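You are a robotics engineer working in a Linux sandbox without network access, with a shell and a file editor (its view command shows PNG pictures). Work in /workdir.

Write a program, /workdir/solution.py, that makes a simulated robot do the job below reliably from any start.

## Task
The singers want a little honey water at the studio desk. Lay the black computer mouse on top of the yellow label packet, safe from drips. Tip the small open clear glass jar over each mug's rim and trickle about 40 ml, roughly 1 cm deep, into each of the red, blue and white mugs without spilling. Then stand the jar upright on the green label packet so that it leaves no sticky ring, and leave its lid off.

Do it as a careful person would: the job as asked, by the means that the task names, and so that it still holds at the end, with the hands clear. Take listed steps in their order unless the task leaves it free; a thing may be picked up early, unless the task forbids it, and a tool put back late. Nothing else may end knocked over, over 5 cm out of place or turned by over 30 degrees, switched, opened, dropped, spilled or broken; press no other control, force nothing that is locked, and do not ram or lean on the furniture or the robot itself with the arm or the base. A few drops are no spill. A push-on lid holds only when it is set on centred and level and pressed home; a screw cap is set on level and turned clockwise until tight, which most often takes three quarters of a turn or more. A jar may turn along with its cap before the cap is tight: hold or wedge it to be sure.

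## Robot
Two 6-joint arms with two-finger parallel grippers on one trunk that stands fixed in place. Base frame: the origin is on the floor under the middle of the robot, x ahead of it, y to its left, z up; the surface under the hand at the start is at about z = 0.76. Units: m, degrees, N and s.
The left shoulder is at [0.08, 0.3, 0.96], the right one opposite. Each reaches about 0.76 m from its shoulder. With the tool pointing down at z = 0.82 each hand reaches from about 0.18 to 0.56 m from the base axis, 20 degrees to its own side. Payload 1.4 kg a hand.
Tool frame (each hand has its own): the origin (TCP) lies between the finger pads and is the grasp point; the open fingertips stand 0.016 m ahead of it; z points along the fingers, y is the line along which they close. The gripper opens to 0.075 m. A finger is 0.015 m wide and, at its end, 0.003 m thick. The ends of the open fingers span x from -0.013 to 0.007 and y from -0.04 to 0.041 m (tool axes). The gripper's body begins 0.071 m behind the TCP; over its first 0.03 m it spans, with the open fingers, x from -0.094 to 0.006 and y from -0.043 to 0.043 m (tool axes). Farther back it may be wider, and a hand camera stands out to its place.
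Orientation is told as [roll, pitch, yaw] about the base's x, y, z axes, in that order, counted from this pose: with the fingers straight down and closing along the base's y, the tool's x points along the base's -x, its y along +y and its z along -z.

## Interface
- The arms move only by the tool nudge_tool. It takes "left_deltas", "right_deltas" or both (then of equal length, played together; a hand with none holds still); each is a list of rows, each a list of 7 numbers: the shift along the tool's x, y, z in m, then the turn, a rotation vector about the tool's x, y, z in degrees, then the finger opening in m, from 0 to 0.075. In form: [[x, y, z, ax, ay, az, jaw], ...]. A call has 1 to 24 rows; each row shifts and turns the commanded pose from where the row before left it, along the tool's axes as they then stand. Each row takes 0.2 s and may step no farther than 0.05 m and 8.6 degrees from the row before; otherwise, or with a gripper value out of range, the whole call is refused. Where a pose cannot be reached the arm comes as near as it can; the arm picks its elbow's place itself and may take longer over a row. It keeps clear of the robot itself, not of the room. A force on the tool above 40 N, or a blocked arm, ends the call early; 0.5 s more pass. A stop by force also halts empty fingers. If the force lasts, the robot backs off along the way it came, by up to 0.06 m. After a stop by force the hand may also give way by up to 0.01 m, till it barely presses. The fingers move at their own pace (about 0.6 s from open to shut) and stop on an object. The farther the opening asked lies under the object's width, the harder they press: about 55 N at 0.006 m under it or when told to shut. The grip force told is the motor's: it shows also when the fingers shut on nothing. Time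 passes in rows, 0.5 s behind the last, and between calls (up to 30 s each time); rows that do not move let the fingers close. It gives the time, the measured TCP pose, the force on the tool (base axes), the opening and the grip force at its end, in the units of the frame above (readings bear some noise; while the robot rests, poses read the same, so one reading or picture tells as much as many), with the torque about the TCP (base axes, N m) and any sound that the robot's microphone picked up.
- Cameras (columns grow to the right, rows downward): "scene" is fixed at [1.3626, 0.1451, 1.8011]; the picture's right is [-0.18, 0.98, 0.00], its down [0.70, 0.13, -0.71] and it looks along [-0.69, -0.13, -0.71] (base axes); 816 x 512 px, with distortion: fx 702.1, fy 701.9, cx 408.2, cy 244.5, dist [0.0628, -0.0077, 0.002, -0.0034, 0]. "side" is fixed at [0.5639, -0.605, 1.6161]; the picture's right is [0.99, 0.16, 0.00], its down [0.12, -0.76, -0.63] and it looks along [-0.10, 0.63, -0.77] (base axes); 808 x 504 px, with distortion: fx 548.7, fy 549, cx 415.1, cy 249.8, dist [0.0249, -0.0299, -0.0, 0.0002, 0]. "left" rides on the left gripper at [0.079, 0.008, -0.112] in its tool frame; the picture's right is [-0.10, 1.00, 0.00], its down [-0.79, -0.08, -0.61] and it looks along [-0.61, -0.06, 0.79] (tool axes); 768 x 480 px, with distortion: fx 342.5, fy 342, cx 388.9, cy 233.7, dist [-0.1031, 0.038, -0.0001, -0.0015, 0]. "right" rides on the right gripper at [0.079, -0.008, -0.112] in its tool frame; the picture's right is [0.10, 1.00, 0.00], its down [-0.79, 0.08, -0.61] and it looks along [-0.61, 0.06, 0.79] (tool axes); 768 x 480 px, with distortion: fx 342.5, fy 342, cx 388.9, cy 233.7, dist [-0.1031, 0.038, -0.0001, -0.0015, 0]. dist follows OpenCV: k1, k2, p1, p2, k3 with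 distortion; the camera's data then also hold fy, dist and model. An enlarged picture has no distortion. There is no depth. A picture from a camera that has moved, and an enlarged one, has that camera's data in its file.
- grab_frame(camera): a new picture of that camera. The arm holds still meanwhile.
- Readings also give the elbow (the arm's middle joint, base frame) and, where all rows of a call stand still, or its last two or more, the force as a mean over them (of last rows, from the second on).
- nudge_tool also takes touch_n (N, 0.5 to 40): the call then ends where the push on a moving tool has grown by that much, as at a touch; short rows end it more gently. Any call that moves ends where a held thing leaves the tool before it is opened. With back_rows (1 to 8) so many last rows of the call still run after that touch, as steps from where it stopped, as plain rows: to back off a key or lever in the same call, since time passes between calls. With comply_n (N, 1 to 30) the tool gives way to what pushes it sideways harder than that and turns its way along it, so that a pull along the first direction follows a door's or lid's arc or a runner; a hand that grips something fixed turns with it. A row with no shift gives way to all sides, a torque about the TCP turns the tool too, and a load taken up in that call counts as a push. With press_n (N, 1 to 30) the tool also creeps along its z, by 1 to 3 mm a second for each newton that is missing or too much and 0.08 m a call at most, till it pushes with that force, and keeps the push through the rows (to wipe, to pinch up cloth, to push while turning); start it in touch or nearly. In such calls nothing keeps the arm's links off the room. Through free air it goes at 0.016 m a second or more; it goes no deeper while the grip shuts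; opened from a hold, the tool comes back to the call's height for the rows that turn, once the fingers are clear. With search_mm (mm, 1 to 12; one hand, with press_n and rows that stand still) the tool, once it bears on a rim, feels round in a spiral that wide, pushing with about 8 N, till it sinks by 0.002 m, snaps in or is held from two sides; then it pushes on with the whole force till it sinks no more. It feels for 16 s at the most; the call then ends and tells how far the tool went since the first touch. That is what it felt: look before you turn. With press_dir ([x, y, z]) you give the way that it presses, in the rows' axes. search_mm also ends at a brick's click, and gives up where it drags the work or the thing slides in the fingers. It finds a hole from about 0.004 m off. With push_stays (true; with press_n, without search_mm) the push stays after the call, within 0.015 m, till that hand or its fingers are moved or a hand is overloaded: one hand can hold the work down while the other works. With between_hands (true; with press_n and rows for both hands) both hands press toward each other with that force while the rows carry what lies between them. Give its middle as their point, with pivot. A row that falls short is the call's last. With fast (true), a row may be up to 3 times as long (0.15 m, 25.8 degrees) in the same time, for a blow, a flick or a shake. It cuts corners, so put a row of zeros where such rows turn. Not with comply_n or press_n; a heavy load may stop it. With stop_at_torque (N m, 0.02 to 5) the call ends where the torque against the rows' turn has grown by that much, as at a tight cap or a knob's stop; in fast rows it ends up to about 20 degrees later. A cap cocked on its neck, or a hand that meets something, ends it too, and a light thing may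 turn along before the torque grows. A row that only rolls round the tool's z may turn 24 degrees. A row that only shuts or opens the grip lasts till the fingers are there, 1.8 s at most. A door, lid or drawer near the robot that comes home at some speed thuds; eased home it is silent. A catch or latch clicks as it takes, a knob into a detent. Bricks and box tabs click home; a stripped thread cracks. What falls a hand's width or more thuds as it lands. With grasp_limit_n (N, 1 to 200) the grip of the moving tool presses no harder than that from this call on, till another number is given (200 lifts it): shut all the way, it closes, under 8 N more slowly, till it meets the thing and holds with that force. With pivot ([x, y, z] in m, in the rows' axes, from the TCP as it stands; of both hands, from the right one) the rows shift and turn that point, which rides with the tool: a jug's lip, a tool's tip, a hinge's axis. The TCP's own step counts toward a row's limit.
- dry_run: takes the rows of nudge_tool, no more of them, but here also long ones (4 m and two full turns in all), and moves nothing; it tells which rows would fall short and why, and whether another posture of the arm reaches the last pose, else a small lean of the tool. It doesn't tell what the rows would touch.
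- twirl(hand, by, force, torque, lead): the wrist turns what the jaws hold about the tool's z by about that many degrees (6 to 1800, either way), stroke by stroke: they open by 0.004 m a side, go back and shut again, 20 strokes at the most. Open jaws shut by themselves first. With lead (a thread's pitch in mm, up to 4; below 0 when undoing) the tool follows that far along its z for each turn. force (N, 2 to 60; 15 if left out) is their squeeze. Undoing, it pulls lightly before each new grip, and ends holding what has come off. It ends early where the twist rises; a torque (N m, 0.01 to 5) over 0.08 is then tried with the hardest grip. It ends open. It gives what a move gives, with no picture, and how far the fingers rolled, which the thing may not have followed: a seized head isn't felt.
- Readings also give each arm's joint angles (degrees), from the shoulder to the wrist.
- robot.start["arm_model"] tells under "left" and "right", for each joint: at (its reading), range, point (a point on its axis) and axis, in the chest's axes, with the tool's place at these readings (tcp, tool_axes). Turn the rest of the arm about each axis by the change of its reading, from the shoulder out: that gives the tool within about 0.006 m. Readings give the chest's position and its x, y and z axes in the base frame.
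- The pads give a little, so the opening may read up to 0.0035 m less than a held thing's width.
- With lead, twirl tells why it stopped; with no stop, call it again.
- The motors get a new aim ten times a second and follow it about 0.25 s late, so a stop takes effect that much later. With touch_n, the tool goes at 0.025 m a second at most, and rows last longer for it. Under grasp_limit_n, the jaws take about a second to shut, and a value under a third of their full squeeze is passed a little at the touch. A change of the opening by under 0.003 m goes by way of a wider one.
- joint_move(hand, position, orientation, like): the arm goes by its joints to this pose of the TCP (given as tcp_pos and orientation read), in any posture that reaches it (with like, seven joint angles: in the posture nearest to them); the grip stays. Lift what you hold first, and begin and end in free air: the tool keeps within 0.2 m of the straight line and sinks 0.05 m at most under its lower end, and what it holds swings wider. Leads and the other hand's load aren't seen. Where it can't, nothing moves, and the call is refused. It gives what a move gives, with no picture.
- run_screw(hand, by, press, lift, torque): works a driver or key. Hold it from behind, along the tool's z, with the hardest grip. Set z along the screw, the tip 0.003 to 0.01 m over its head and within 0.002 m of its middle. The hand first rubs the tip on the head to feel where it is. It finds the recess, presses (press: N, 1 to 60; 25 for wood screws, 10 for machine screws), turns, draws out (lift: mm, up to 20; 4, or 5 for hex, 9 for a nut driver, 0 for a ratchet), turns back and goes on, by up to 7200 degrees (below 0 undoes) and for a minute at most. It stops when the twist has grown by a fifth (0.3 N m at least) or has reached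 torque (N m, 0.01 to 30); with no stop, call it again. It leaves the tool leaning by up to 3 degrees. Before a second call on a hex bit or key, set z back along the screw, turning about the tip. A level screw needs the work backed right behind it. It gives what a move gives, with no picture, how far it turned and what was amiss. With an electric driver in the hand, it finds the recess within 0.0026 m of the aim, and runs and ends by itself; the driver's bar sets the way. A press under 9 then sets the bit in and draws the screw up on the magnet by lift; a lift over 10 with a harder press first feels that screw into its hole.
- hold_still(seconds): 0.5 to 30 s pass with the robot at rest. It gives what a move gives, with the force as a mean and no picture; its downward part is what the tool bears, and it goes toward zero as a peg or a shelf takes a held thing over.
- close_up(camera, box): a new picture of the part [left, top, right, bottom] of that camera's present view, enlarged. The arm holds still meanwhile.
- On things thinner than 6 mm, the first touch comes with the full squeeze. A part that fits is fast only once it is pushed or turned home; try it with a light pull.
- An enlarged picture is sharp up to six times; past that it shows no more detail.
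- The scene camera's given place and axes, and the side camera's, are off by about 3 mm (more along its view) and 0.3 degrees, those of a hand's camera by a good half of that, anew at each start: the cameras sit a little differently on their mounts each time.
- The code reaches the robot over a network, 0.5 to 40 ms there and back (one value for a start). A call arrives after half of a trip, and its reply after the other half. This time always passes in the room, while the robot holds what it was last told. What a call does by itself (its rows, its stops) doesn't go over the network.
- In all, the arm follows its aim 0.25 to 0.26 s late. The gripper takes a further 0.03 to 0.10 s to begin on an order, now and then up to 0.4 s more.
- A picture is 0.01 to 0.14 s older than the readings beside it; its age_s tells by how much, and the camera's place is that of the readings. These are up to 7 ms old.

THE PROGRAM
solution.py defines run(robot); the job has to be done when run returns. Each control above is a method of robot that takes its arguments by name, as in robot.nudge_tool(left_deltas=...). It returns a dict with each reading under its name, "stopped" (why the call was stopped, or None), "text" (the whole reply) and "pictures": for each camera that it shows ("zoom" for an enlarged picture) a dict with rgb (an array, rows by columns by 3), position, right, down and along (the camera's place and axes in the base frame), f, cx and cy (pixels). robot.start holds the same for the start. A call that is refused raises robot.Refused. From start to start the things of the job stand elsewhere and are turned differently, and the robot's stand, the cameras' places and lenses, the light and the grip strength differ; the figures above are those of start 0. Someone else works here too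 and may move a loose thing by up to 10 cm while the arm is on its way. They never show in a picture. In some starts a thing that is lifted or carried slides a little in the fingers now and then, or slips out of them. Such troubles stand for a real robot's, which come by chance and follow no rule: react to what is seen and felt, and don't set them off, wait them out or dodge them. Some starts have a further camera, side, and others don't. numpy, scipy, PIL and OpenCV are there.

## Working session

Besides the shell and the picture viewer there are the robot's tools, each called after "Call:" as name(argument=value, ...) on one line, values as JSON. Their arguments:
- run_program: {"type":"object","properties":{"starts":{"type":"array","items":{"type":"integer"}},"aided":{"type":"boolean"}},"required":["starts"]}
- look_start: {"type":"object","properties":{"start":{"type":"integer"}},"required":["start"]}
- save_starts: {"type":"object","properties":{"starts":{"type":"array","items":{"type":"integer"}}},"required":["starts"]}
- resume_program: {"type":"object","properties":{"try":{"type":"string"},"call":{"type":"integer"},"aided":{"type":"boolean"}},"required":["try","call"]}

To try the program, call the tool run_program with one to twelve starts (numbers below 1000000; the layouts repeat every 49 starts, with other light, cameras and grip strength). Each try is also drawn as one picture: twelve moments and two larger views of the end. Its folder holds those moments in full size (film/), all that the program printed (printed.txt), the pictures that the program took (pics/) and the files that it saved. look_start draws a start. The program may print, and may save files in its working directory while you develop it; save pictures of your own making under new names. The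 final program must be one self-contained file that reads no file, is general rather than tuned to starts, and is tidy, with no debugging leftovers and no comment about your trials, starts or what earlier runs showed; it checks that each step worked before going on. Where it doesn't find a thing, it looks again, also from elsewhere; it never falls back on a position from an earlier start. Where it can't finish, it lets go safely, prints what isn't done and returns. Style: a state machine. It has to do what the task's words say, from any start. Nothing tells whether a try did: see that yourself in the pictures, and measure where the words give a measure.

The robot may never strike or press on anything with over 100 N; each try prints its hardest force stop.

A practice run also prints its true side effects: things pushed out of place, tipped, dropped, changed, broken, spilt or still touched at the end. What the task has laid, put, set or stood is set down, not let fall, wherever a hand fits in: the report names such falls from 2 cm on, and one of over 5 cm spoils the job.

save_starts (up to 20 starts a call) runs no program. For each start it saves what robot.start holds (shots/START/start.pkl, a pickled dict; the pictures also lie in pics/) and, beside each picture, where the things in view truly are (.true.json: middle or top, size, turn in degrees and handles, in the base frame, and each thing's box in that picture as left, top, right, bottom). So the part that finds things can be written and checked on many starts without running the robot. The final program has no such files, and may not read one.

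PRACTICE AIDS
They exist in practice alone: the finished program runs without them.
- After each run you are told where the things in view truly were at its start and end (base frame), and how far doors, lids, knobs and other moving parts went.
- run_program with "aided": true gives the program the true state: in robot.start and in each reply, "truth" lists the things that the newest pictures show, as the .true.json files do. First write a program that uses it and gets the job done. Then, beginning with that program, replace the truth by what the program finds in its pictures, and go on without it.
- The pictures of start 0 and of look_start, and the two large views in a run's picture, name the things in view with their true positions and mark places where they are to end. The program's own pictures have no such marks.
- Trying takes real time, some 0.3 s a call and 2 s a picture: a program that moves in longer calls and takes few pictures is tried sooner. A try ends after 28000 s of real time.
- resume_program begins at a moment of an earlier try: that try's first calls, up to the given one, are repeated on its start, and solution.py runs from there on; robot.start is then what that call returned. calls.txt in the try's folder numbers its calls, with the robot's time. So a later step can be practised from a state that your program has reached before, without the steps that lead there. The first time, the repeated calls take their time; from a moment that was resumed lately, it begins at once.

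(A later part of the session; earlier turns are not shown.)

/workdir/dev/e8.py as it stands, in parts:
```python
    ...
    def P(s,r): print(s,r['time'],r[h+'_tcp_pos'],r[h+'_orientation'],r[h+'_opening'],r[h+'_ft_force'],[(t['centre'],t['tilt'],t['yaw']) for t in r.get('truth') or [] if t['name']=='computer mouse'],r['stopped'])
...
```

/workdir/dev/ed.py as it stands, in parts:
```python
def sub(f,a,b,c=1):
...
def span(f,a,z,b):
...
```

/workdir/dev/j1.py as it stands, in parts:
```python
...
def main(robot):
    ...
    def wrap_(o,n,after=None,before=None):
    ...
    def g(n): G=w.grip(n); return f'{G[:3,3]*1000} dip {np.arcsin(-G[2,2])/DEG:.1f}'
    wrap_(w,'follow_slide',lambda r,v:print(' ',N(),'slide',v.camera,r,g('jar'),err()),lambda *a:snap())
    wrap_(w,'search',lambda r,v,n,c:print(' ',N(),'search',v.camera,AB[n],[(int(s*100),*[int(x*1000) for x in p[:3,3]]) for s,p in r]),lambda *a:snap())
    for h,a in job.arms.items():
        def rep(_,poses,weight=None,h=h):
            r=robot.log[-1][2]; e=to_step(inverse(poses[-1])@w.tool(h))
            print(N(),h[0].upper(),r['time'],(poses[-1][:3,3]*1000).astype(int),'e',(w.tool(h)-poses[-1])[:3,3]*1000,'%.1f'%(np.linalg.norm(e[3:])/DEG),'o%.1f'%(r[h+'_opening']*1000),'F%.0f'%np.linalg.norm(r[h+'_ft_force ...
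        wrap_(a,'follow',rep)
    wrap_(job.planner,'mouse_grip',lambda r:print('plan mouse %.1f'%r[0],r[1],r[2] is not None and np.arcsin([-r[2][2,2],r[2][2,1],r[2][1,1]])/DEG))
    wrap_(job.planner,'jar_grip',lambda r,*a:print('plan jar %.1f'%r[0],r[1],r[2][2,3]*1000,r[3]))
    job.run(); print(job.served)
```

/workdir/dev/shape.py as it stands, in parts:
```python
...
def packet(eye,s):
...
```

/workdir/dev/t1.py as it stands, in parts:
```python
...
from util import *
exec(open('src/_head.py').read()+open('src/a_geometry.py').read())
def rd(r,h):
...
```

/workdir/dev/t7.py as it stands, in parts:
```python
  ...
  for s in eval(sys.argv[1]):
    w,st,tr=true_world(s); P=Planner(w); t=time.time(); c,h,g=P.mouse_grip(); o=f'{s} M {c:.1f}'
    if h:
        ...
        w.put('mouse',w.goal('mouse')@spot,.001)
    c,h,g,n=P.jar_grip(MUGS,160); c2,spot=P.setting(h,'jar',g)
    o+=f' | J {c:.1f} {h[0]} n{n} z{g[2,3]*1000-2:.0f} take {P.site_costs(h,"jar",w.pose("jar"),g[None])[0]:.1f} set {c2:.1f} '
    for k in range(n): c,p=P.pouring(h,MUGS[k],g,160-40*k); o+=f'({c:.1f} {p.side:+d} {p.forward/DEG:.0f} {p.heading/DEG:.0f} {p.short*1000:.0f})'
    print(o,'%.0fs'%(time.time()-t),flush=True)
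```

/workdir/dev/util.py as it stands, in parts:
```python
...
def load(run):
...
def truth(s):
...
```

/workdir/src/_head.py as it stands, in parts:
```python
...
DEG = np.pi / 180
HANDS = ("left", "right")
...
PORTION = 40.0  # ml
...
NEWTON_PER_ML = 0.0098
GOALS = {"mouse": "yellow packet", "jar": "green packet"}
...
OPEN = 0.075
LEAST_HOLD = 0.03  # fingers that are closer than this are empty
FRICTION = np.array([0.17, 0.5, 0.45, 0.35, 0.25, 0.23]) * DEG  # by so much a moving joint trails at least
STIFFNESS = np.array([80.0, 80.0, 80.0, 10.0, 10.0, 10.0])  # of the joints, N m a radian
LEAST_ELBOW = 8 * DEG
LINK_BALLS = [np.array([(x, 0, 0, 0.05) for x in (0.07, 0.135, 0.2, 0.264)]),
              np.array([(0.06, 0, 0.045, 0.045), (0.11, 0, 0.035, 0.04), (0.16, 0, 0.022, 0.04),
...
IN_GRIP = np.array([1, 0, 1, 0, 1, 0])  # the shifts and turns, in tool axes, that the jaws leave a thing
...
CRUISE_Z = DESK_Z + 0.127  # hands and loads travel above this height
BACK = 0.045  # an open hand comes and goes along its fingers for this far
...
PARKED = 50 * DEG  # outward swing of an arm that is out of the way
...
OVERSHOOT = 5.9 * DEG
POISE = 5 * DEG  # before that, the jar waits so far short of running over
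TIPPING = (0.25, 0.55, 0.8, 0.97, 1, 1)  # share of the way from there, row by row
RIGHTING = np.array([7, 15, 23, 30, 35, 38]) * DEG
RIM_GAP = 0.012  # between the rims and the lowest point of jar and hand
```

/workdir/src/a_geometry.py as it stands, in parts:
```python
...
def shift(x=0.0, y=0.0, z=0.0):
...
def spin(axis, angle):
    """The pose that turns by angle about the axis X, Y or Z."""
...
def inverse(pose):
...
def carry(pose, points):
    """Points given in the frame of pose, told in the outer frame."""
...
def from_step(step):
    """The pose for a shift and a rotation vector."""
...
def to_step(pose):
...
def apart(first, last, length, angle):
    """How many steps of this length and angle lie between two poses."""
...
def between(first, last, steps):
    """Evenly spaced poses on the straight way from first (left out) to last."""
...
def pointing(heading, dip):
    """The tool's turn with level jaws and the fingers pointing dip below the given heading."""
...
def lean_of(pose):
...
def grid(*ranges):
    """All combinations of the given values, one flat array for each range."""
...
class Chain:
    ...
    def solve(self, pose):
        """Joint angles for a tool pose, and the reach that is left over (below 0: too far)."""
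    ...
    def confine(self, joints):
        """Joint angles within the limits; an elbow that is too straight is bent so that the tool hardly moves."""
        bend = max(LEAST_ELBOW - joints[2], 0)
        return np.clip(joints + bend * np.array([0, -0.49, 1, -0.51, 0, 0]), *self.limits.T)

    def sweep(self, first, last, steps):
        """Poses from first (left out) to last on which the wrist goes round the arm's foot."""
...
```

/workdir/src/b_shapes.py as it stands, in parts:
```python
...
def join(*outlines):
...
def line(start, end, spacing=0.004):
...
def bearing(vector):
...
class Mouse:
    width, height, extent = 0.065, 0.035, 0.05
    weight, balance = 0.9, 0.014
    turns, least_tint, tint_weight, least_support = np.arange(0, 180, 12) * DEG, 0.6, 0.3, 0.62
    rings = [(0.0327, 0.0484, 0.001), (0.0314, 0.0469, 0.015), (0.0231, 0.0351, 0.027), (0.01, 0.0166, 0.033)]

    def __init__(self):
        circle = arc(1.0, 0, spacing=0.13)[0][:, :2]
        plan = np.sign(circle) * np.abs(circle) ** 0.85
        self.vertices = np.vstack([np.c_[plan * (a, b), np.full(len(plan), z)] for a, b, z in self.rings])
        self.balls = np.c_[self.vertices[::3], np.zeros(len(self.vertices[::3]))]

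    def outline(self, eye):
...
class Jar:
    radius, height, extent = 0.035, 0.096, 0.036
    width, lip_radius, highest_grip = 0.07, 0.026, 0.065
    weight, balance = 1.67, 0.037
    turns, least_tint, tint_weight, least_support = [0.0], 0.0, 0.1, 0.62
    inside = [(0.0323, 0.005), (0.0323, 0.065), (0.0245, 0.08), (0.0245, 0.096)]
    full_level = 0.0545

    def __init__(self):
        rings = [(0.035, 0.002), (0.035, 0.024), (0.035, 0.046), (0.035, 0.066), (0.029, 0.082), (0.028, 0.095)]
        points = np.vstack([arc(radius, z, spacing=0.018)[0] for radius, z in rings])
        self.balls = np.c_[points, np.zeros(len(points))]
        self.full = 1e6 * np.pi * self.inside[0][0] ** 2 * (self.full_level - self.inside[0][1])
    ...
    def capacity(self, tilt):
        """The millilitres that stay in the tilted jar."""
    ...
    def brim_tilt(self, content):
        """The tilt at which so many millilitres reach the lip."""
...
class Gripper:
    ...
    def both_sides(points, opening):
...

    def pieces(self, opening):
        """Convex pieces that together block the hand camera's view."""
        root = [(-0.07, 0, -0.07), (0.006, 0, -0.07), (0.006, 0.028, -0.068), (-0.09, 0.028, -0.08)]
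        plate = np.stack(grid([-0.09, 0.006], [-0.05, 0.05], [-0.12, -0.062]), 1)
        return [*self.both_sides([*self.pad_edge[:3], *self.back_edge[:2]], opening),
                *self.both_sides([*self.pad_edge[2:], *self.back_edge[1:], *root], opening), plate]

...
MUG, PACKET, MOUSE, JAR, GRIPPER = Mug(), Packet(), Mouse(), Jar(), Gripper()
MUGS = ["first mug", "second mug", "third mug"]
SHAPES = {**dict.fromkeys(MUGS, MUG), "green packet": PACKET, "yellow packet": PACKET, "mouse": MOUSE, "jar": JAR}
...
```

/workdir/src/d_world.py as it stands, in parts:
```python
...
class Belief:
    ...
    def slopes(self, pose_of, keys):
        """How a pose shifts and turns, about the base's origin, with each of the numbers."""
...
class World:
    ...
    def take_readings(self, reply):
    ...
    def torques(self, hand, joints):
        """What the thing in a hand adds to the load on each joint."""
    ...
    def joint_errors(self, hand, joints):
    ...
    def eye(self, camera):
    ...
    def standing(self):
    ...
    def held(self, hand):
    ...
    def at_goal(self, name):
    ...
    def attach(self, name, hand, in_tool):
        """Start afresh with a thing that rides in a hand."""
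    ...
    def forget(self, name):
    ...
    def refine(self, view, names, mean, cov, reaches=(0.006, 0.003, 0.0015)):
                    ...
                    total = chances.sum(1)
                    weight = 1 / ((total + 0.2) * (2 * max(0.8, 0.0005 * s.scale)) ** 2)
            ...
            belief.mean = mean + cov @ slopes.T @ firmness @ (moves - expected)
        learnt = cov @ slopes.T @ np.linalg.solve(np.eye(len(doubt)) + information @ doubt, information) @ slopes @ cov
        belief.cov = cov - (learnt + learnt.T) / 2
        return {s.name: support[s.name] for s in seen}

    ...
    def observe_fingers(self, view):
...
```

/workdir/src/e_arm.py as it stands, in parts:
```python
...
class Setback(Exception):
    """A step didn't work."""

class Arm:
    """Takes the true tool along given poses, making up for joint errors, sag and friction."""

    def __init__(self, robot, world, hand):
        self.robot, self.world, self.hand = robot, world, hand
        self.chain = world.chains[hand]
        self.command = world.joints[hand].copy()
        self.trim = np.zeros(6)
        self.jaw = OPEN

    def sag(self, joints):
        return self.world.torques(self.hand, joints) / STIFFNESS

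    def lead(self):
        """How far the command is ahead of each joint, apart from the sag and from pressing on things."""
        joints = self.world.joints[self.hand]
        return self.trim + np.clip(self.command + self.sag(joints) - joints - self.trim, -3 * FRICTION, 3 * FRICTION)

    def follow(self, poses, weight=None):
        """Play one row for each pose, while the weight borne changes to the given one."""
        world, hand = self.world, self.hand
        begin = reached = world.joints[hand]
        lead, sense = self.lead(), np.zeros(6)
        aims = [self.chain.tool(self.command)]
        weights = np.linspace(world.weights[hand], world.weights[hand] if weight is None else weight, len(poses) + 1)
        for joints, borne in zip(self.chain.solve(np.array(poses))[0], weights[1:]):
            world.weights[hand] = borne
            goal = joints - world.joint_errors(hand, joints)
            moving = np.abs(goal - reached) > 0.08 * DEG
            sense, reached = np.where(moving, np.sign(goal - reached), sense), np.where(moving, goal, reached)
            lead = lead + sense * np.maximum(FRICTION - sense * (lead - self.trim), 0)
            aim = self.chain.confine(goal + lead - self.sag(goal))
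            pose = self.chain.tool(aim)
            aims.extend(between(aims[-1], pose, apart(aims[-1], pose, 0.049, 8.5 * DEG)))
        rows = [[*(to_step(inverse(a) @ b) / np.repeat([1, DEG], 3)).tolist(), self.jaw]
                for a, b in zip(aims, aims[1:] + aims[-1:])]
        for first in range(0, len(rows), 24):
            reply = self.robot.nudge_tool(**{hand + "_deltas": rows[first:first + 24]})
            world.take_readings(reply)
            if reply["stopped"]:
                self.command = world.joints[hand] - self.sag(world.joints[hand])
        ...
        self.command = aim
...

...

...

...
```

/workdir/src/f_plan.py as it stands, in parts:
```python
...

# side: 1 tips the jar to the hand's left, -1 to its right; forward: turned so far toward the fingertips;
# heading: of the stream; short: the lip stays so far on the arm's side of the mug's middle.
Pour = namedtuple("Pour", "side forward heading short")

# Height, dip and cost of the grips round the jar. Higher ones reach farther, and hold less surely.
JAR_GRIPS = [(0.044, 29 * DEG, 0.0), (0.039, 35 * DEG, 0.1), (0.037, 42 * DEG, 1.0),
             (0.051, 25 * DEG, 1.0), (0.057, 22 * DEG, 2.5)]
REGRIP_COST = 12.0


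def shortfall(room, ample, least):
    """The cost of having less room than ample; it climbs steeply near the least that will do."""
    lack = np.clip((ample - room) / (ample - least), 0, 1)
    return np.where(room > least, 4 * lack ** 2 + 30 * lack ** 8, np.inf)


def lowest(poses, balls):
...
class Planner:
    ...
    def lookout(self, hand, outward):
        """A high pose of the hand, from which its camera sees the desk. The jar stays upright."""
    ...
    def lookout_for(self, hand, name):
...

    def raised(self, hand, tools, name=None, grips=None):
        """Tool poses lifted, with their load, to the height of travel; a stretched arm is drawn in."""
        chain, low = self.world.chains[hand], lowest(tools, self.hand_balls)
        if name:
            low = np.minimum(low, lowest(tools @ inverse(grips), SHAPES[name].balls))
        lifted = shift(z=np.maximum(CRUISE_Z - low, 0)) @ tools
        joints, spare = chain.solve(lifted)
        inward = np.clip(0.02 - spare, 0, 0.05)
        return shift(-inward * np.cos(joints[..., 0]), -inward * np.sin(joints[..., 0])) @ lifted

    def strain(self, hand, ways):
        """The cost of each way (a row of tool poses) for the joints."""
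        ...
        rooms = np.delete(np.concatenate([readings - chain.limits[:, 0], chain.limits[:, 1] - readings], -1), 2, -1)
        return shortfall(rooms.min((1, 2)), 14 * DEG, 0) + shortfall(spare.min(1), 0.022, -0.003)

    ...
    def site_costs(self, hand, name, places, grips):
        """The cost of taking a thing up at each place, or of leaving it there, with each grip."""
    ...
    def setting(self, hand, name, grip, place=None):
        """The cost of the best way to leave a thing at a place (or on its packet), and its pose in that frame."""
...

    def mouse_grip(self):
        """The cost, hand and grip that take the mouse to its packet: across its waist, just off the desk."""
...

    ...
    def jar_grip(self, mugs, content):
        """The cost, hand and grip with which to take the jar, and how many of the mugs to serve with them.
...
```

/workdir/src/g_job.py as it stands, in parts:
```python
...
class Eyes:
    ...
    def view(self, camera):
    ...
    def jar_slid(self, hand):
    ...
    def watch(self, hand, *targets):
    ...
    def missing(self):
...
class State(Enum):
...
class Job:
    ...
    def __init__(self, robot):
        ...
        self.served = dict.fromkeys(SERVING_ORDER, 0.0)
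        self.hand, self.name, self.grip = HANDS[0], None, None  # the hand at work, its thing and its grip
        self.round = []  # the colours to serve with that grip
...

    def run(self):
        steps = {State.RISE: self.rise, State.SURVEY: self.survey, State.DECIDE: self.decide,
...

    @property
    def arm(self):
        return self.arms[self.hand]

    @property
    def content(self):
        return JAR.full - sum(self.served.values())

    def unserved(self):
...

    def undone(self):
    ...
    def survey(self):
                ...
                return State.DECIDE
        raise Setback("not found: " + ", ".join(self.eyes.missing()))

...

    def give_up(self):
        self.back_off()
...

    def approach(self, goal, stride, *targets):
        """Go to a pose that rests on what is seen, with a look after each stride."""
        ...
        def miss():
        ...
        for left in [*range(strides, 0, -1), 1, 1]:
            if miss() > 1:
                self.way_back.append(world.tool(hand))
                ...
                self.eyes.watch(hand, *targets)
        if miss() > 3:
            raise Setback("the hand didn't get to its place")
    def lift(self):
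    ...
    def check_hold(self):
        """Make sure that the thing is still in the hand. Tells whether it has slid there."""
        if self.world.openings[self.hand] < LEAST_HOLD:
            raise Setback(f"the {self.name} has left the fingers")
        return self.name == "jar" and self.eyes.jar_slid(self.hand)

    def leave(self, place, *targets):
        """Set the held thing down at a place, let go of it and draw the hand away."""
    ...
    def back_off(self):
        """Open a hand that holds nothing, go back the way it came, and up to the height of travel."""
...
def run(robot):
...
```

```bash
cd /workdir/dev && cp -r ../src ../src_bak012 && python3 - <<'E'
from ed import *
H='src/_head.py'; A='src/a_geometry.py'; B='src/b_shapes.py'; D='src/d_world.py'; R='src/e_arm.py'; P='src/f_plan.py'; J='src/g_job.py'
sub(H,'LEAST_ELBOW = 8 * DEG\n','LEAST_ELBOW = 13 * DEG\nBEND = np.array([0, -0.49, 1, -0.51, 0, 0])  # bends the elbow so that the tool only draws in\n')
sub(A,'''        """Joint angles within the limits; an elbow that is too straight is bent so that the tool hardly moves."""
        bend = max(LEAST_ELBOW - joints[2], 0)
        return np.clip(joints + bend * np.array([0, -0.49, 1, -0.51, 0, 0]), *self.limits.T)
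''','''        """The nearest joint angles within the limits."""
        return np.clip(joints + BEND * max(LEAST_ELBOW - joints[2], 0), *self.limits.T)

    def drawn_in(self, poses):
        """Poses moved toward the arm's foot as far as it takes to keep the elbow bent, and by how much."""
        joints, spare = self.solve(poses)
        inward = np.maximum(np.maximum(0.4 * (0.024 - spare), 0.005 - spare), 0)
        return shift(-inward * np.cos(joints[..., 0]), -inward * np.sin(joints[..., 0])) @ poses, inward
''')
sub(B,'''    weight, balance = 0.9, 0.014
''','''    weight, balance = 0.9, 0.014
    touch = 0.005  # it holds only at its very foot, so the fingertips aim this far under the desk's top
''')
sub(B,'''    width, lip_radius, highest_grip = 0.07, 0.026, 0.065
    weight, balance = 1.67, 0.037
''','''    width, lip_radius, highest_grip, neck = 0.07, 0.026, 0.0625, 0.088
    weight, balance, touch = 1.67, 0.037, 0.0
''')
sub(B,'''    def pieces(self, opening):''','''    def crests(self, opening):
        """Points along the fingers' edges that lie nearest to the mouth of a held jar."""
        ribs = self.both_sides(self.ribs[1], opening)
        return join(*[line(a, b) for rib in ribs for a, b in zip(rib, rib[1:])])[0]

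    def pieces(self, opening):''')
sub(D,'''        learnt = cov @ slopes.T @ np.linalg.solve(np.eye(len(doubt)) + information @ doubt, information) @ slopes @ cov
        belief.cov = cov - (learnt + learnt.T) / 2
''','''        clarity = np.linalg.solve(np.eye(len(doubt)) + information @ doubt, information)
        learnt = cov @ slopes.T @ clarity @ slopes @ cov
        belief.cov = cov - (learnt + learnt.T) / 2

        # A thing that fits only when it is shifted far along the desk is not where it was.
        for k, s in enumerate(seen):
            level = slice(6 * k, 6 * k + 2)
            spread = np.linalg.inv(clarity[level, level] + np.eye(2))
            offset = spread @ (firmness @ (moves - expected))[level]
            if s.name in self.standing() and offset @ np.linalg.solve(spread + 0.002 ** 2 * np.eye(2), offset) > 20:
                support[s.name] = 0.0
''')
span(R,'class Arm:',None,'''class Arm:
    """Takes the true tool along given poses, making up for joint errors, sag and friction."""

    def __init__(self, robot, world, hand):
        self.robot, self.world, self.hand = robot, world, hand
        self.chain = world.chains[hand]
        self.command, self.doubt = world.joints[hand].copy(), 0.5  # the joints' aim, which the robot doesn't tell
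        self.jaw = OPEN

    def sag(self, joints):
        return self.world.torques(self.hand, joints) / STIFFNESS

    def lead(self):
        """How far the command is ahead of each joint, apart from the sag."""
        joints = self.world.joints[self.hand]
        return self.command + self.sag(joints) - joints

    def reckon(self, sense):
        """Correct the notion of the command by how far the joints trail it after a move in this sense."""
        lead = told = self.lead()
        lead = lead - BEND * (lead[2] - np.clip(lead[2], -2 * FRICTION[2], 2 * FRICTION[2]))
        lead = lead + self.doubt * np.abs(sense) * (1.2 * sense * FRICTION - lead)
        self.command = self.command + np.clip(lead, -3 * FRICTION, 3 * FRICTION) - told
        self.doubt = max(0.2, 0.7 * self.doubt)

    def follow(self, poses, weight=None):
        """Play one row for each pose, while the weight borne changes to the given one."""
        world, hand = self.world, self.hand
        begin = reached = world.joints[hand]
        lead, sense = self.lead(), np.zeros(6)
        aims = [self.chain.tool(self.command)]
        weights = np.linspace(world.weights[hand], world.weights[hand] if weight is None else weight, len(poses) + 1)
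        for joints, borne in zip(self.chain.solve(np.array(poses))[0], weights[1:]):
            world.weights[hand] = borne
            goal = joints - world.joint_errors(hand, joints)
            moving = np.abs(goal - reached) > 0.08 * DEG
            sense, reached = np.where(moving, np.sign(goal - reached), sense), np.where(moving, goal, reached)
            lead = lead + sense * np.clip(FRICTION - sense * lead, 0, 1.5 * FRICTION)
            aim = self.chain.confine(goal + lead - self.sag(goal))
            pose = self.chain.tool(aim)
            aims.extend(between(aims[-1], pose, apart(aims[-1], pose, 0.049, 8.5 * DEG)))
        rows = [[*(to_step(inverse(a) @ b) / np.repeat([1, DEG], 3)).tolist(), self.jaw]
                for a, b in zip(aims, aims[1:] + aims[-1:])]
        for first in range(0, len(rows), 24):
            reply = self.robot.nudge_tool(**{hand + "_deltas": rows[first:first + 24]})
            world.take_readings(reply)
            if reply["stopped"]:
                world.weights[hand] *= world.openings[hand] > LEAST_HOLD
                self.command, self.doubt = world.joints[hand] - self.sag(world.joints[hand]), 1.0
                raise Setback(reply["stopped"])
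        self.command = aim
        self.reckon(sense * (np.abs(world.joints[hand] - begin) > 0.15 * DEG))

    def slide(self, goal, pace=0.012):
        """Go straight, by so many metres a row."""
        tool = self.world.tool(self.hand)
        self.follow(between(tool, goal, max(3, apart(tool, goal, pace, 5 * DEG))))

    def travel(self, goal):
        tool = self.world.tool(self.hand)
        way = np.array([tool, *self.chain.sweep(tool, goal, apart(tool, goal, 0.025, 6 * DEG))])
        self.follow([*way[1:-1], *between(way[-2], goal, 3)])

    def stay(self, weight=None):
        """Hold the pose while the fingers move, or a load is taken up or given over."""
        self.follow([self.world.tool(self.hand)] * 3, weight)

''')
span(P,'# side: 1 tips','def shortfall','''# side: 1 tips the jar to the hand's left, -1 to its right; forward: turned so far toward the fingertips;
# heading: of the stream, from the arm's outward direction.
Pour = namedtuple("Pour", "side forward heading")

# How to take a thing, how many mugs to serve with that grip, and whether it then goes to its packet.
Plan = namedtuple("Plan", "cost hand grip count to_packet", defaults=(np.inf, None, None, 0, True))

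# Height, dip and cost of the grips round the jar. Higher ones reach farther, and hold less surely.
JAR_GRIPS = [(0.044, 29 * DEG, 0.0), (0.039, 35 * DEG, 0.1), (0.037, 42 * DEG, 1.0),
             (0.050, 25 * DEG, 1.5), (0.056, 22 * DEG, 6.0)]
REGRIP_COST = 10.0
EARLY_COST = 15.0  # of standing the jar on its packet before all mugs are served


''')
span(P,'    def raised(','    def strain(','''    def raised(self, hand, tools, name=None, grips=None):
        """Tool poses lifted, with their load, to the height of travel."""
        low = lowest(tools, self.hand_balls)
        if name:
            low = np.minimum(low, lowest(tools @ inverse(grips), SHAPES[name].balls))
        return self.world.chains[hand].drawn_in(shift(z=np.maximum(CRUISE_Z - low, 0)) @ tools)[0]

''')
sub(P,'shortfall(spare.min(1), 0.022, -0.003)','shortfall(spare.min(1), 0.018, -0.002)')
span(P,'    def mouse_grip(',None,'''    def plan_mouse(self):
        """The best way to take the mouse to its packet: across its waist, with the fingertips on the desk."""
        end, skew, roll, dip = (DEG * angle for angle in grid([-90, 90], range(-12, 13, 6), range(-6, 7, 3),
                                                              range(40, 101, 5)))
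        grips = spin(Z, end + skew) @ spin(X, roll) @ pointing(0, dip) @ shift(z=-0.008)
        grips = shift(z=-lowest(grips, self.hand_balls[self.hand_balls[:, 3] == 0])) @ grips
        awkwardness = (skew / (8 * DEG)) ** 2 + (roll / (2.5 * DEG)) ** 2 + ((dip - 75 * DEG) / (30 * DEG)) ** 2
        best = Plan()
        for hand in HANDS:
            costs = self.site_costs(hand, "mouse", self.world.pose("mouse"), grips) + awkwardness
            for k in np.argsort(costs)[:25]:
                if costs[k] < best.cost:
                    plan = Plan(costs[k] + self.setting(hand, "mouse", grips[k])[0], hand, grips[k])
                    best = min(best, plan, key=lambda plan: plan.cost)
        return best

    def pour_poses(self, hand, mug, grip, pour, tilts):
        """Tool poses with the lip over the mug and all above the rims, and how far they are short of its middle."""
        side, forward, heading = (np.asarray(value)[..., None] for value in pour)
        chain, centre = self.world.chains[hand], self.world.pose(mug)[:3, 3]
        jars = (shift(*centre) @ spin(Z, bearing(centre - chain.foot) + side * heading)
                @ shift(-0.004) @ spin(Y, tilts) @ shift(-JAR.lip_radius, 0, -JAR.height)
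                @ spin(Z, side * (forward - np.pi / 2) - bearing(grip[:3, 2])))
        low = np.minimum(lowest(jars, JAR.balls), lowest(jars @ grip, self.hand_balls))
        floor = np.interp(tilts, [0, 45 * DEG], [CRUISE_Z, centre[2] + MUG.height + RIM_GAP])
        return chain.drawn_in(shift(z=floor - low) @ jars @ grip)

    def pour_costs(self, hand, mug, grip, content, pours):
        """The cost of pouring a portion of the content in each way. The stream has to miss the lower finger."""
        pours = Pour(*np.atleast_1d(*pours))
        tilts = np.r_[np.linspace(0, JAR.brim_tilt(content), 4), JAR.brim_tilt(content - PORTION) + OVERSHOOT]
        ways, short = self.pour_poses(hand, mug, grip, pours, tilts)
        stream = spin(Z, bearing(grip[:3, 2]) + pours.side * (np.pi / 2 - pours.forward)) @ shift(0.038, 0, 0.093)
        gaps = np.linalg.norm(stream[:, None, :3, 3] - carry(grip, GRIPPER.crests(JAR.width)), axis=2).min(1)
        return (self.strain(hand, ways) + shortfall(gaps, 0.016, 0.009) + shortfall(-short[:, 3:].max(1), 0, -0.021)
                + np.abs(pours.forward - 15 * DEG) / (10 * DEG) + ((pours.heading - 95 * DEG) / (70 * DEG)) ** 2)

    def pouring(self, hand, mug, grip, content):
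        """The cost of the best way to pour into a mug, and that way."""
        pours = Pour(*grid([1, -1], np.array([9, 12, 15, 22, 30]) * DEG, np.arange(20, 171, 6) * DEG))
        costs = self.pour_costs(hand, mug, grip, content, pours)
        return costs.min(), Pour(*(value[np.argmin(costs)] for value in pours))

    def plan_jar(self, mugs, content):
        """The first leg of the best way to serve the mugs. Where no grip reaches all, the jar is gripped anew."""
        options = []
        for hand in HANDS:
            for height, dip, cost in JAR_GRIPS:
                grips = shift(z=height) @ pointing(np.arange(0, 360, 4) * DEG, dip) @ shift(z=-0.004)
                taking = self.site_costs(hand, "jar", self.world.pose("jar"), grips)
                taking += 0.3 * self.world.chains[hand].solve(self.world.pose("jar") @ grips)[0][:, 4] ** 2
                grip = grips[np.argmin(taking)]
                pours = [self.pouring(hand, mug, grip, content - k * PORTION)[0] for k, mug in enumerate(mugs)]
                sites = {False: taking.min() + cost / 2, True: self.setting(hand, "jar", grip)[0] + cost / 2}
                options.append((hand, grip, pours, sites))

        def best_leg(served, on_packet):
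            return min((Plan(sites[on_packet] + sum(pours[served:count]) + sites[to_packet] + cost,
                             hand, grip, count, to_packet)
                        for hand, grip, pours, sites in options for (count, to_packet), cost in to_go.items()),
                       key=lambda plan: plan.cost)

        to_go = {(len(mugs), True): 0.0}
        for served in reversed(range(len(mugs))):
            for on_packet in (True, False):
                to_go[served, on_packet] = best_leg(served, on_packet).cost + REGRIP_COST + EARLY_COST * on_packet
        return best_leg(0, False)

''')
span(J,'        self.hand, self.name, self.grip = HANDS[0]','    def run(self)','''        self.name, self.plan = None, Plan(hand=HANDS[0])  # the thing at work, and how it is handled
        self.round = []  # the colours to serve with that grip
        self.origin = None  # where the thing was taken up
        self.way_back = []  # the poses by which the hand came down

''')
sub(J,'''    @property
    def arm(self):''','''    @property
    def hand(self):
        return self.plan.hand

    @property
    def arm(self):''')
span(J,'        raise Setback("not found: "','    def give_up','''        print("Not found: " + ", ".join(self.eyes.missing()))
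        return State.GIVE_UP

    def decide(self):
        world = self.world
        if world.held(self.hand):
            return State.POUR if set(self.round) & set(self.unserved()) else State.SET_DOWN
        if not self.undone():
            return State.END
        if not world.at_goal("mouse"):
            name, plan = "mouse", self.planner.plan_mouse()
        else:
            name, plan = "jar", self.planner.plan_jar([world.mug(colour) for colour in self.unserved()], self.content)
        if not np.isfinite(plan.cost):
            raise Setback(f"no way to handle the {name}")
        self.name, self.plan, self.round = name, plan, self.unserved()[:plan.count]
        return State.TAKE

    def take(self):
        world, hand, name, arm, shape = self.world, self.hand, self.name, self.arm, SHAPES[self.name]

        def grasp(back=0.0, height=shape.touch):
            return shift(z=height) @ world.pose(name) @ self.plan.grip @ shift(z=-back)

        other = HANDS[hand == "left"]
        self.arms[other].travel(self.planner.lookout(other, PARKED))
        arm.travel(self.planner.lookout_for(hand, name))
        self.eyes.watch(hand, name)
        world.observe_fingers(self.eyes.view(hand))
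        arm.travel(self.planner.raised(hand, grasp(BACK)))
        self.eyes.watch(hand, name)
        self.approach(lambda: grasp(BACK), 0.05, name)
        self.approach(grasp, 0.025, name)
        if shape.touch:
            arm.slide(grasp(height=-shape.touch), 0.003)

        deviation = to_step(inverse(world.tool(hand)) @ grasp(height=0))
        arm.jaw = 0.0
        arm.stay()
        if not -0.007 < world.openings[hand] - shape.width < 0.003:
            raise Setback(f"the fingers missed the {name}")
        world.attach(name, hand, from_step(IN_GRIP * deviation) @ inverse(self.plan.grip))
        self.way_back = []
        arm.stay(shape.weight + (name == "jar") * NEWTON_PER_ML * self.content)
        self.lift()
        self.check_hold()
        return State.DECIDE

    def pour(self):
        world, hand, arm, content = self.world, self.hand, self.arm, self.content
        colour = self.unserved()[0]
        mug = world.mug(colour)
        way = self.planner.pouring(hand, mug, world.grip("jar"), content)[1]

        def poses(tilts):
            return self.planner.pour_poses(hand, mug, world.grip("jar"), way, np.atleast_1d(tilts))[0]

        def grip_serves():
            grip = world.grip("jar")
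            return grip[2, 3] < JAR.highest_grip and np.isfinite(self.planner.pour_costs(hand, mug, grip, content, way))

        if not grip_serves():
            self.round, self.plan = [], self.plan._replace(to_packet=False)
            raise Setback("the jar has to be gripped anew")
        arm.travel(poses(0)[0])
        self.eyes.watch(hand, mug)
        if self.check_hold():
            return State.POUR
        poise = JAR.brim_tilt(content) - POISE
        peak = JAR.brim_tilt(content - PORTION + self.served[colour]) + OVERSHOOT
        for tilts in np.split(np.linspace(0, poise, 17)[1:], 2):
            self.way_back.append(world.tool(hand))
            arm.follow(poses(tilts))
            self.eyes.watch(hand, mug)
        if self.check_hold() and not grip_serves():
            raise Setback("the jar slid in the fingers")
        self.approach(lambda: poses(poise)[0], 0.025, mug, slack=2.5)

        tipping, righting = poses(poise + np.array(TIPPING) * (peak - poise)), poses(peak - RIGHTING)
        self.served[colour] = PORTION
        arm.follow(tipping, JAR.weight + NEWTON_PER_ML * self.content)
        self.served[colour] += self.content - JAR.capacity(lean_of(world.pose("jar")) - OVERSHOOT)
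        arm.follow(righting)
        arm.follow(poses(np.linspace(peak - RIGHTING[-1], 0, 10)[1:]))
        self.way_back = []
        self.check_hold()
        return State.DECIDE

    def set_down(self):
        """Put the thing on its packet, or else back where it stood, to be gripped anew."""
        world, name = self.world, self.name
        if self.plan.to_packet:
            if not np.isfinite(self.planner.setting(self.hand, name, world.grip(name))[0]):
                self.plan = self.plan._replace(to_packet=False)
                raise Setback(f"this grip doesn't bring the {name} to the {GOALS[name]}")
            self.leave(lambda: world.goal(name), GOALS[name])
            if not world.at_goal(name):
                raise Setback(f"the {name} didn't come to rest on the {GOALS[name]}")
        else:
            self.leave(lambda: self.origin)
        return State.SURVEY

    def recover(self):
        self.back_off()
        return State.DECIDE if self.world.held(self.hand) and not self.eyes.missing() else State.SURVEY

''')
sub(J,'''        deviation = to_step(inverse(world.tool(hand)) @ grasp(height=0))
''','''        self.origin, deviation = world.pose(name), to_step(inverse(world.tool(hand)) @ grasp(height=0))
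        world.forget(name)
''')
sub(J,'def approach(self, goal, stride, *targets):','def approach(self, goal, stride, *targets, slack=1.0):')
sub(J,'if miss() > 1:','if miss() > slack:')
sub(J,'if miss() > 3:','if miss() > slack + 2:')
sub(J,'''        if self.world.openings[self.hand] < LEAST_HOLD:
            raise Setback(f"the {self.name} has left the fingers")
        return self.name == "jar" and self.eyes.jar_slid(self.hand)
''','''        world, hand, grip = self.world, self.hand, self.world.grip(self.name)
        if world.openings[hand] < LEAST_HOLD:
            raise Setback(f"the {self.name} has left the fingers")
        if self.name != "jar":
            return False
        by_neck = world.openings[hand] < JAR.width - 0.01 and grip[2, 3] < JAR.neck - 0.012
        if by_neck:
            world.attach("jar", hand, inverse(shift(z=JAR.neck - grip[2, 3]) @ grip))
        return self.eyes.jar_slid(hand) or by_neck
''')
sub('dev/j1.py',"""    wrap_(job.planner,'mouse_grip',""","""    wrap_(job.planner,'plan_mouse',""")
sub('dev/j1.py',"""'jar_grip',lambda r,*a:print('plan jar %.1f'%r[0],r[1],r[2][2,3]*1000,r[3]))""","""'plan_jar',lambda r,*a:print('plan jar %.1f'%r[0],r[1],round(r[2][2,3]*1000),r[3],r[4]))""")
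sub('dev/t7.py','c,h,g=P.mouse_grip()','c,h,g=P.plan_mouse()[:3]')
sub('dev/t7.py','c,h,g,n=P.jar_grip(MUGS,160)','c,h,g,n,tp=P.plan_jar(MUGS,160)')
sub('dev/t7.py',' n{n} ',' n{n}{"P" if tp else "O"} ')
sub('dev/t7.py','{p.short*1000:.0f}','{P.pour_poses(h,MUGS[k],g,p,np.array([JAR.brim_tilt(160-40*k)]))[1][0]*1000:.0f}')
E
cd /workdir; (python3 dev/t7.py "range(0,18)" > /tmp/a.txt 2>&1 & python3 dev/t7.py "range(18,36)" > /tmp/b.txt 2>&1; wait); cat /tmp/a.txt /tmp/b.txt
```

```text
0 M 2.5 l dip 75 roll 0 skew 0 set 2.5 @-90 piano 183 | J 1.8 r n3P z44 take 0.0 set 1.8 (0.0 +1 15 98 0)(0.0 +1 15 98 0)(0.0 +1 15 98 0) 8s
1 M 4.5 l dip 40 roll 0 skew 6 set 2.5 @-95 piano 41 | J 2.0 r n3P z44 take 0.0 set 0.0 (2.0 +1 9 86 6)(0.0 +1 15 98 0)(0.0 +1 15 98 0) 4s
2 M 2.5 l dip 75 roll 0 skew 0 set 2.5 @90 piano 133 | J 5.7 r n3P z44 take 0.0 set 0.0 (5.7 -1 9 98 11)(0.0 +1 15 98 0)(0.0 +1 15 98 0) 7s
3 M 2.7 l dip 65 roll 0 skew 0 set 2.6 @90 piano 161 | J 0.0 r n3P z44 take 0.0 set 0.0 (0.0 +1 15 98 0)(0.0 +1 15 98 0)(0.0 +1 15 98 0) 7s
4 M 2.5 l dip 75 roll 0 skew 0 set 2.5 @-90 piano nan | J 1.3 r n3P z44 take 0.0 set 0.0 (1.3 +1 12 86 6)(0.0 +1 15 98 0)(0.0 +1 15 98 0) 7s
5 M 2.6 l dip 65 roll 0 skew 0 set 2.5 @90 piano nan | J 0.7 l n3P z44 take 0.0 set 0.0 (0.6 +1 15 86 5)(0.0 +1 15 86 0)(0.0 +1 15 98 0) 6s
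6 M 2.5 l dip 75 roll 0 skew 0 set 2.5 @90 piano 81 | J 0.7 l n3P z44 take 0.0 set 0.0 (0.7 -1 12 86 4)(0.0 +1 15 92 0)(0.0 +1 15 92 0) 7s
7 M 2.5 l dip 75 roll 0 skew 0 set 2.5 @-90 piano 166 | J 3.5 r n3P z50 take 0.1 set 0.0 (1.8 -1 9 86 6)(0.0 +1 15 98 0)(0.0 +1 15 98 0) 7s
8 M 5.4 l dip 55 roll 0 skew 12 set 2.6 @80 piano 4 | J 0.4 r n3P z44 take 0.0 set 0.0 (0.4 -1 15 86 4)(0.0 +1 15 98 0)(0.0 +1 15 98 0) 6s
9 M 2.5 l dip 75 roll 0 skew 0 set 2.5 @90 piano 97 | J 0.1 r n3P z44 take 0.0 set 0.0 (0.0 +1 15 98 0)(0.0 +1 15 98 0)(0.0 +1 15 92 0) 7s
10 M 2.5 l dip 75 roll 0 skew 0 set 2.5 @90 piano 68 | J 5.6 r n3P z44 take 0.0 set 0.0 (5.6 +1 9 98 11)(0.0 +1 15 98 0)(0.0 +1 15 92 0) 6s
11 M 2.5 l dip 75 roll 0 skew 0 set 2.5 @-90 piano 87 | J 0.2 r n3P z44 take 0.0 set 0.0 (0.0 +1 15 98 0)(0.0 +1 15 98 0)(0.0 +1 15 98 0) 5s
12 M 2.5 l dip 75 roll 0 skew 0 set 2.5 @-90 piano 19 | J 0.1 l n3P z44 take 0.0 set 0.0 (0.0 +1 15 98 0)(0.0 +1 15 98 0)(0.0 +1 15 98 0) 7s
13 M 2.5 l dip 75 roll 0 skew 0 set 2.5 @90 piano 142 | J 0.3 l n3P z44 take 0.0 set 0.0 (0.0 +1 15 98 0)(0.0 +1 15 98 0)(0.0 +1 15 98 0) 7s
14 M 2.7 l dip 70 roll 0 skew 0 set 2.5 @-90 piano 116 | J 6.6 r n3P z50 take 0.1 set 0.0 (5.0 -1 9 92 10)(0.0 +1 15 98 0)(0.0 +1 15 98 0) 4s
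15 M 6.7 l dip 40 roll 0 skew 12 set 2.6 @-100 piano nan | J 18.3 r n3P z55 take 0.4 set 0.0 (11.8 +1 9 98 16)(0.0 +1 15 92 0)(0.0 +1 15 98 0) 2s
16 M 2.5 l dip 75 roll 0 skew 0 set 2.5 @-90 piano nan | J 0.0 r n3P z44 take 0.0 set 0.0 (0.0 +1 15 86 0)(0.0 +1 15 98 0)(0.0 +1 15 98 0) 5s
17 M 2.5 l dip 75 roll 0 skew 0 set 2.5 @-90 piano nan | J 20.0 l n1O z50 take 0.1 set 0.0 (8.3 -1 9 98 15) 5s
18 M 2.6 l dip 65 roll 0 skew 0 set 2.5 @-90 piano 53 | J 3.0 r n3P z50 take 0.1 set 0.0 (1.4 -1 12 86 6)(0.0 +1 15 98 0)(0.0 +1 15 98 0) 7s
19 M 4.0 l dip 40 roll 0 skew 0 set 2.5 @-90 piano nan | J 10.1 l n1O z44 take 0.0 set 0.0 (0.0 +1 15 92 0) 3s
20 M 3.0 l dip 65 roll 0 skew 0 set 2.9 @-95 piano nan | J 0.0 r n3P z44 take 0.0 set 0.0 (0.0 +1 15 92 0)(0.0 +1 15 92 0)(0.0 +1 15 98 0) 6s
21 M 3.2 l dip 50 roll 0 skew 0 set 2.5 @-90 piano nan | J 3.6 r n3P z50 take 0.1 set 0.0 (0.8 +1 12 86 5)(1.2 +1 12 86 5)(0.0 +1 15 98 0) 5s
22 M 2.5 l dip 75 roll 0 skew 0 set 2.5 @90 piano nan | J 6.5 l n3P z50 take 0.1 set 0.0 (0.0 +1 15 98 0)(4.8 -1 12 98 10)(0.0 +1 15 86 0) 7s
23 M 2.5 l dip 75 roll 0 skew 0 set 2.5 @90 piano nan | J 0.2 r n3P z44 take 0.0 set 0.0 (0.2 +1 15 86 3)(0.0 +1 15 98 0)(0.0 +1 15 98 0) 7s
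24 M 2.5 l dip 75 roll 0 skew 0 set 2.5 @-90 piano nan | J 0.0 r n3P z44 take 0.0 set 0.0 (0.0 +1 15 98 0)(0.0 +1 15 98 0)(0.0 +1 15 98 0) 9s
25 M 2.5 l dip 70 roll 0 skew 0 set 2.5 @-90 piano 98 | J 0.0 r n3P z44 take 0.0 set 0.0 (0.0 +1 15 98 0)(0.0 +1 15 98 0)(0.0 +1 15 98 0) 6s
26 M 2.5 l dip 70 roll 0 skew 0 set 2.5 @-90 piano 67 | J 1.5 l n3P z44 take 0.0 set 0.0 (0.0 +1 15 98 0)(1.5 +1 9 86 5)(0.0 +1 15 92 0) 6s
27 M 2.5 l dip 75 roll 0 skew 0 set 2.5 @90 piano 46 | J 0.0 r n3P z44 take 0.0 set 0.0 (0.0 +1 15 98 0)(0.0 +1 15 98 0)(0.0 +1 15 98 0) 6s
28 M 3.7 l dip 55 roll 0 skew -6 set 2.5 @85 piano nan | J 6.3 r n3P z44 take 0.1 set 0.0 (6.0 -1 9 98 11)(0.2 -1 15 86 2)(0.0 +1 15 98 0) 6s
29 M 2.5 l dip 75 roll 0 skew 0 set 2.5 @90 piano nan | J 0.0 r n3P z44 take 0.0 set 0.0 (0.0 +1 15 92 0)(0.0 +1 15 98 0)(0.0 +1 15 98 0) 6s
30 M 3.7 l dip 45 roll 0 skew 0 set 2.5 @-90 piano 26 | J 0.0 r n3P z44 take 0.0 set 0.0 (0.0 +1 15 98 0)(0.0 +1 15 98 0)(0.0 +1 15 98 0) 5s
31 M 2.6 l dip 65 roll 0 skew 0 set 2.5 @90 piano nan | J 0.1 r n3P z44 take 0.0 set 0.0 (0.0 +1 15 98 0)(0.0 +1 15 92 0)(0.0 +1 15 98 0) 6s
32 M 2.5 l dip 70 roll 0 skew 0 set 2.5 @90 piano nan | J 0.0 r n3P z44 take 0.0 set 0.0 (0.0 +1 15 98 0)(0.0 +1 15 98 0)(0.0 +1 15 98 0) 5s
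33 M 2.5 l dip 70 roll 0 skew 0 set 2.5 @90 piano 86 | J 0.7 r n3P z44 take 0.0 set 0.7 (0.0 +1 15 98 0)(0.0 +1 15 92 0)(0.0 +1 15 98 0) 5s
34 M 2.9 l dip 55 roll 0 skew 0 set 2.5 @90 piano nan | J 1.0 r n3P z44 take 0.0 set 0.0 (1.0 -1 12 86 5)(0.0 +1 15 98 0)(0.0 +1 15 98 0) 4s
35 M 5.2 l dip 60 roll 0 skew 12 set 2.6 @-80 piano nan | J 6.2 l n3P z50 take 0.1 set 0.3 (0.0 +1 15 98 0)(4.2 +1 12 92 9)(0.0 +1 15 98 0) 6s
```

```bash
cd /workdir && sed -i 's/^REGRIP_COST = 10.0/REGRIP_COST = 14.0/' src/f_plan.py && cat > dev/t16.py <<'E'
from lib import *
from t7 import *
for s in range(36):
    T={}
    for f in glob.glob(f'shots/{s}/pics/*.true.json'):
        for t in json.load(open(f))['things']: T[t['name']]=t
    tr=truth(s); lid=T.get('lid'); F=lid and inverse(shift(*lid['centre'][:2])@spin(Z,(lid['yaw']+90)*DEG))
    g=lambda n:(carry(F,np.array([T[n]['centre']]))[0,:2]*100).round().astype(int).tolist() if n in T and lid else None
    print(s,lid and (lid['centre'][:2],lid['yaw']),'e5',g('keyboard e five key'),'kb',g('computer keyboard'),'mouse',g('computer mouse'),lid and (T['computer mouse']['yaw']-lid['yaw']-90)%180,'jar',g('honey jar'),[(n,g(n)) for n in T if not any(k in n for k in('key','mug','label','mouse','jar','lid','desk'))])
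E
python3 dev/t16.py
```

```text
0 ([0.65, -0.35], -90.0) e5 [11, 66] kb [-12, 93] mouse [-23, 62] 131.0 jar [-14, 24] []
1 ([0.65, -0.35], -90.0) e5 [11, 66] kb [-12, 93] mouse [-6, 43] 2.0 jar [-26, 26] []
2 ([0.6, -0.3], -90.0) e5 [11, 66] kb None mouse [-18, 55] 59.0 jar [-20, 26] []
3 ([0.65, -0.35], -90.0) e5 [11, 66] kb [-12, 93] mouse [-18, 55] 10.0 jar [-23, 31] []
4 ([0.6, -0.3], -90.0) e5 None kb [-12, 93] mouse [-4, 61] 76.0 jar [-19, 25] []
5 ([0.65, -0.3], -90.0) e5 None kb [-12, 93] mouse [-4, 52] 84.0 jar [-14, 38] []
6 ([0.65, -0.35], -90.0) e5 [11, 66] kb [-12, 93] mouse [-12, 56] 113.0 jar [-20, 26] []
7 ([0.6, -0.35], -90.0) e5 [11, 66] kb [-12, 93] mouse [-19, 56] 89.0 jar [-23, 29] []
8 ([0.6, -0.35], -90.0) e5 [11, 66] kb [-12, 93] mouse [-1, 60] 4.0 jar [-24, 30] []
9 ([0.6, -0.3], -90.0) e5 [11, 66] kb None mouse [-12, 59] 93.0 jar [-15, 27] []
10 ([0.65, -0.35], -90.0) e5 [11, 66] kb [-12, 93] mouse [-10, 59] 52.0 jar [-24, 29] []
11 ([0.6, -0.35], -90.0) e5 [11, 66] kb [-12, 93] mouse [-12, 57] 114.0 jar [-26, 24] []
12 None e5 None kb None mouse None None jar None []
13 None e5 None kb None mouse None None jar None []
14 ([0.65, -0.35], -90.0) e5 [11, 66] kb [-12, 93] mouse [-14, 54] 171.0 jar [-18, 32] []
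15 ([0.7, -0.4], -90.0) e5 None kb [-12, 93] mouse [-8, 68] 8.0 jar [-12, 40] []
16 ([0.65, -0.35], -90.0) e5 None kb [-12, 93] mouse [-12, 66] 36.0 jar [-19, 30] []
17 ([0.7, -0.3], -90.0) e5 None kb [-12, 93] mouse [-17, 52] 86.0 jar [-25, 30] []
18 ([0.65, -0.35], -90.0) e5 [11, 66] kb [-12, 93] mouse [-6, 60] 41.0 jar [-24, 25] []
19 ([0.7, -0.35], -90.0) e5 None kb [-12, 93] mouse [-2, 55] 38.0 jar [-13, 40] []
20 ([0.65, -0.4], -90.0) e5 None kb [-12, 93] mouse [-13, 62] 85.0 jar [-23, 29] []
21 ([0.7, -0.3], -90.0) e5 None kb [-12, 93] mouse [-4, 59] 117.0 jar [-13, 28] []
22 ([0.65, -0.3], -90.0) e5 None kb [-12, 93] mouse [-21, 64] 52.0 jar [-10, 42] []
23 ([0.6, -0.3], -90.0) e5 None kb [-12, 93] mouse [-4, 59] 97.0 jar [-21, 32] []
24 ([0.65, -0.4], -90.0) e5 None kb [-12, 93] mouse [-24, 55] 0.0 jar [-19, 25] []
25 ([0.65, -0.4], -90.0) e5 [11, 66] kb [-12, 93] mouse [-12, 56] 8.0 jar [-21, 26] []
26 ([0.65, -0.25], -90.0) e5 [11, 66] kb None mouse [-9, 53] 142.0 jar [-20, 30] []
27 ([0.6, -0.3], -90.0) e5 [11, 66] kb None mouse [-7, 52] 133.0 jar [-24, 33] []
28 ([0.65, -0.3], -90.0) e5 None kb [-12, 93] mouse [-8, 53] 3.0 jar [-10, 39] []
29 ([0.65, -0.4], -90.0) e5 None kb [-12, 93] mouse [-15, 59] 98.0 jar [-23, 25] []
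30 ([0.65, -0.35], -90.0) e5 [11, 66] kb [-12, 93] mouse [-3, 58] 21.0 jar [-24, 24] []
31 ([0.65, -0.4], -90.0) e5 None kb [-12, 93] mouse [-8, 65] 138.0 jar [-24, 24] []
32 ([0.65, -0.4], -90.0) e5 None kb [-12, 93] mouse [-9, 65] 142.0 jar [-25, 30] []
33 ([0.65, -0.35], -90.0) e5 [11, 66] kb [-12, 93] mouse [-11, 63] 28.0 jar [-13, 29] []
34 ([0.7, -0.4], -90.0) e5 None kb [-12, 93] mouse [-10, 50] 100.0 jar [-14, 35] []
35 ([0.65, -0.35], -90.0) e5 None kb [-12, 93] mouse [-8, 63] 170.0 jar [-19, 33] []
```

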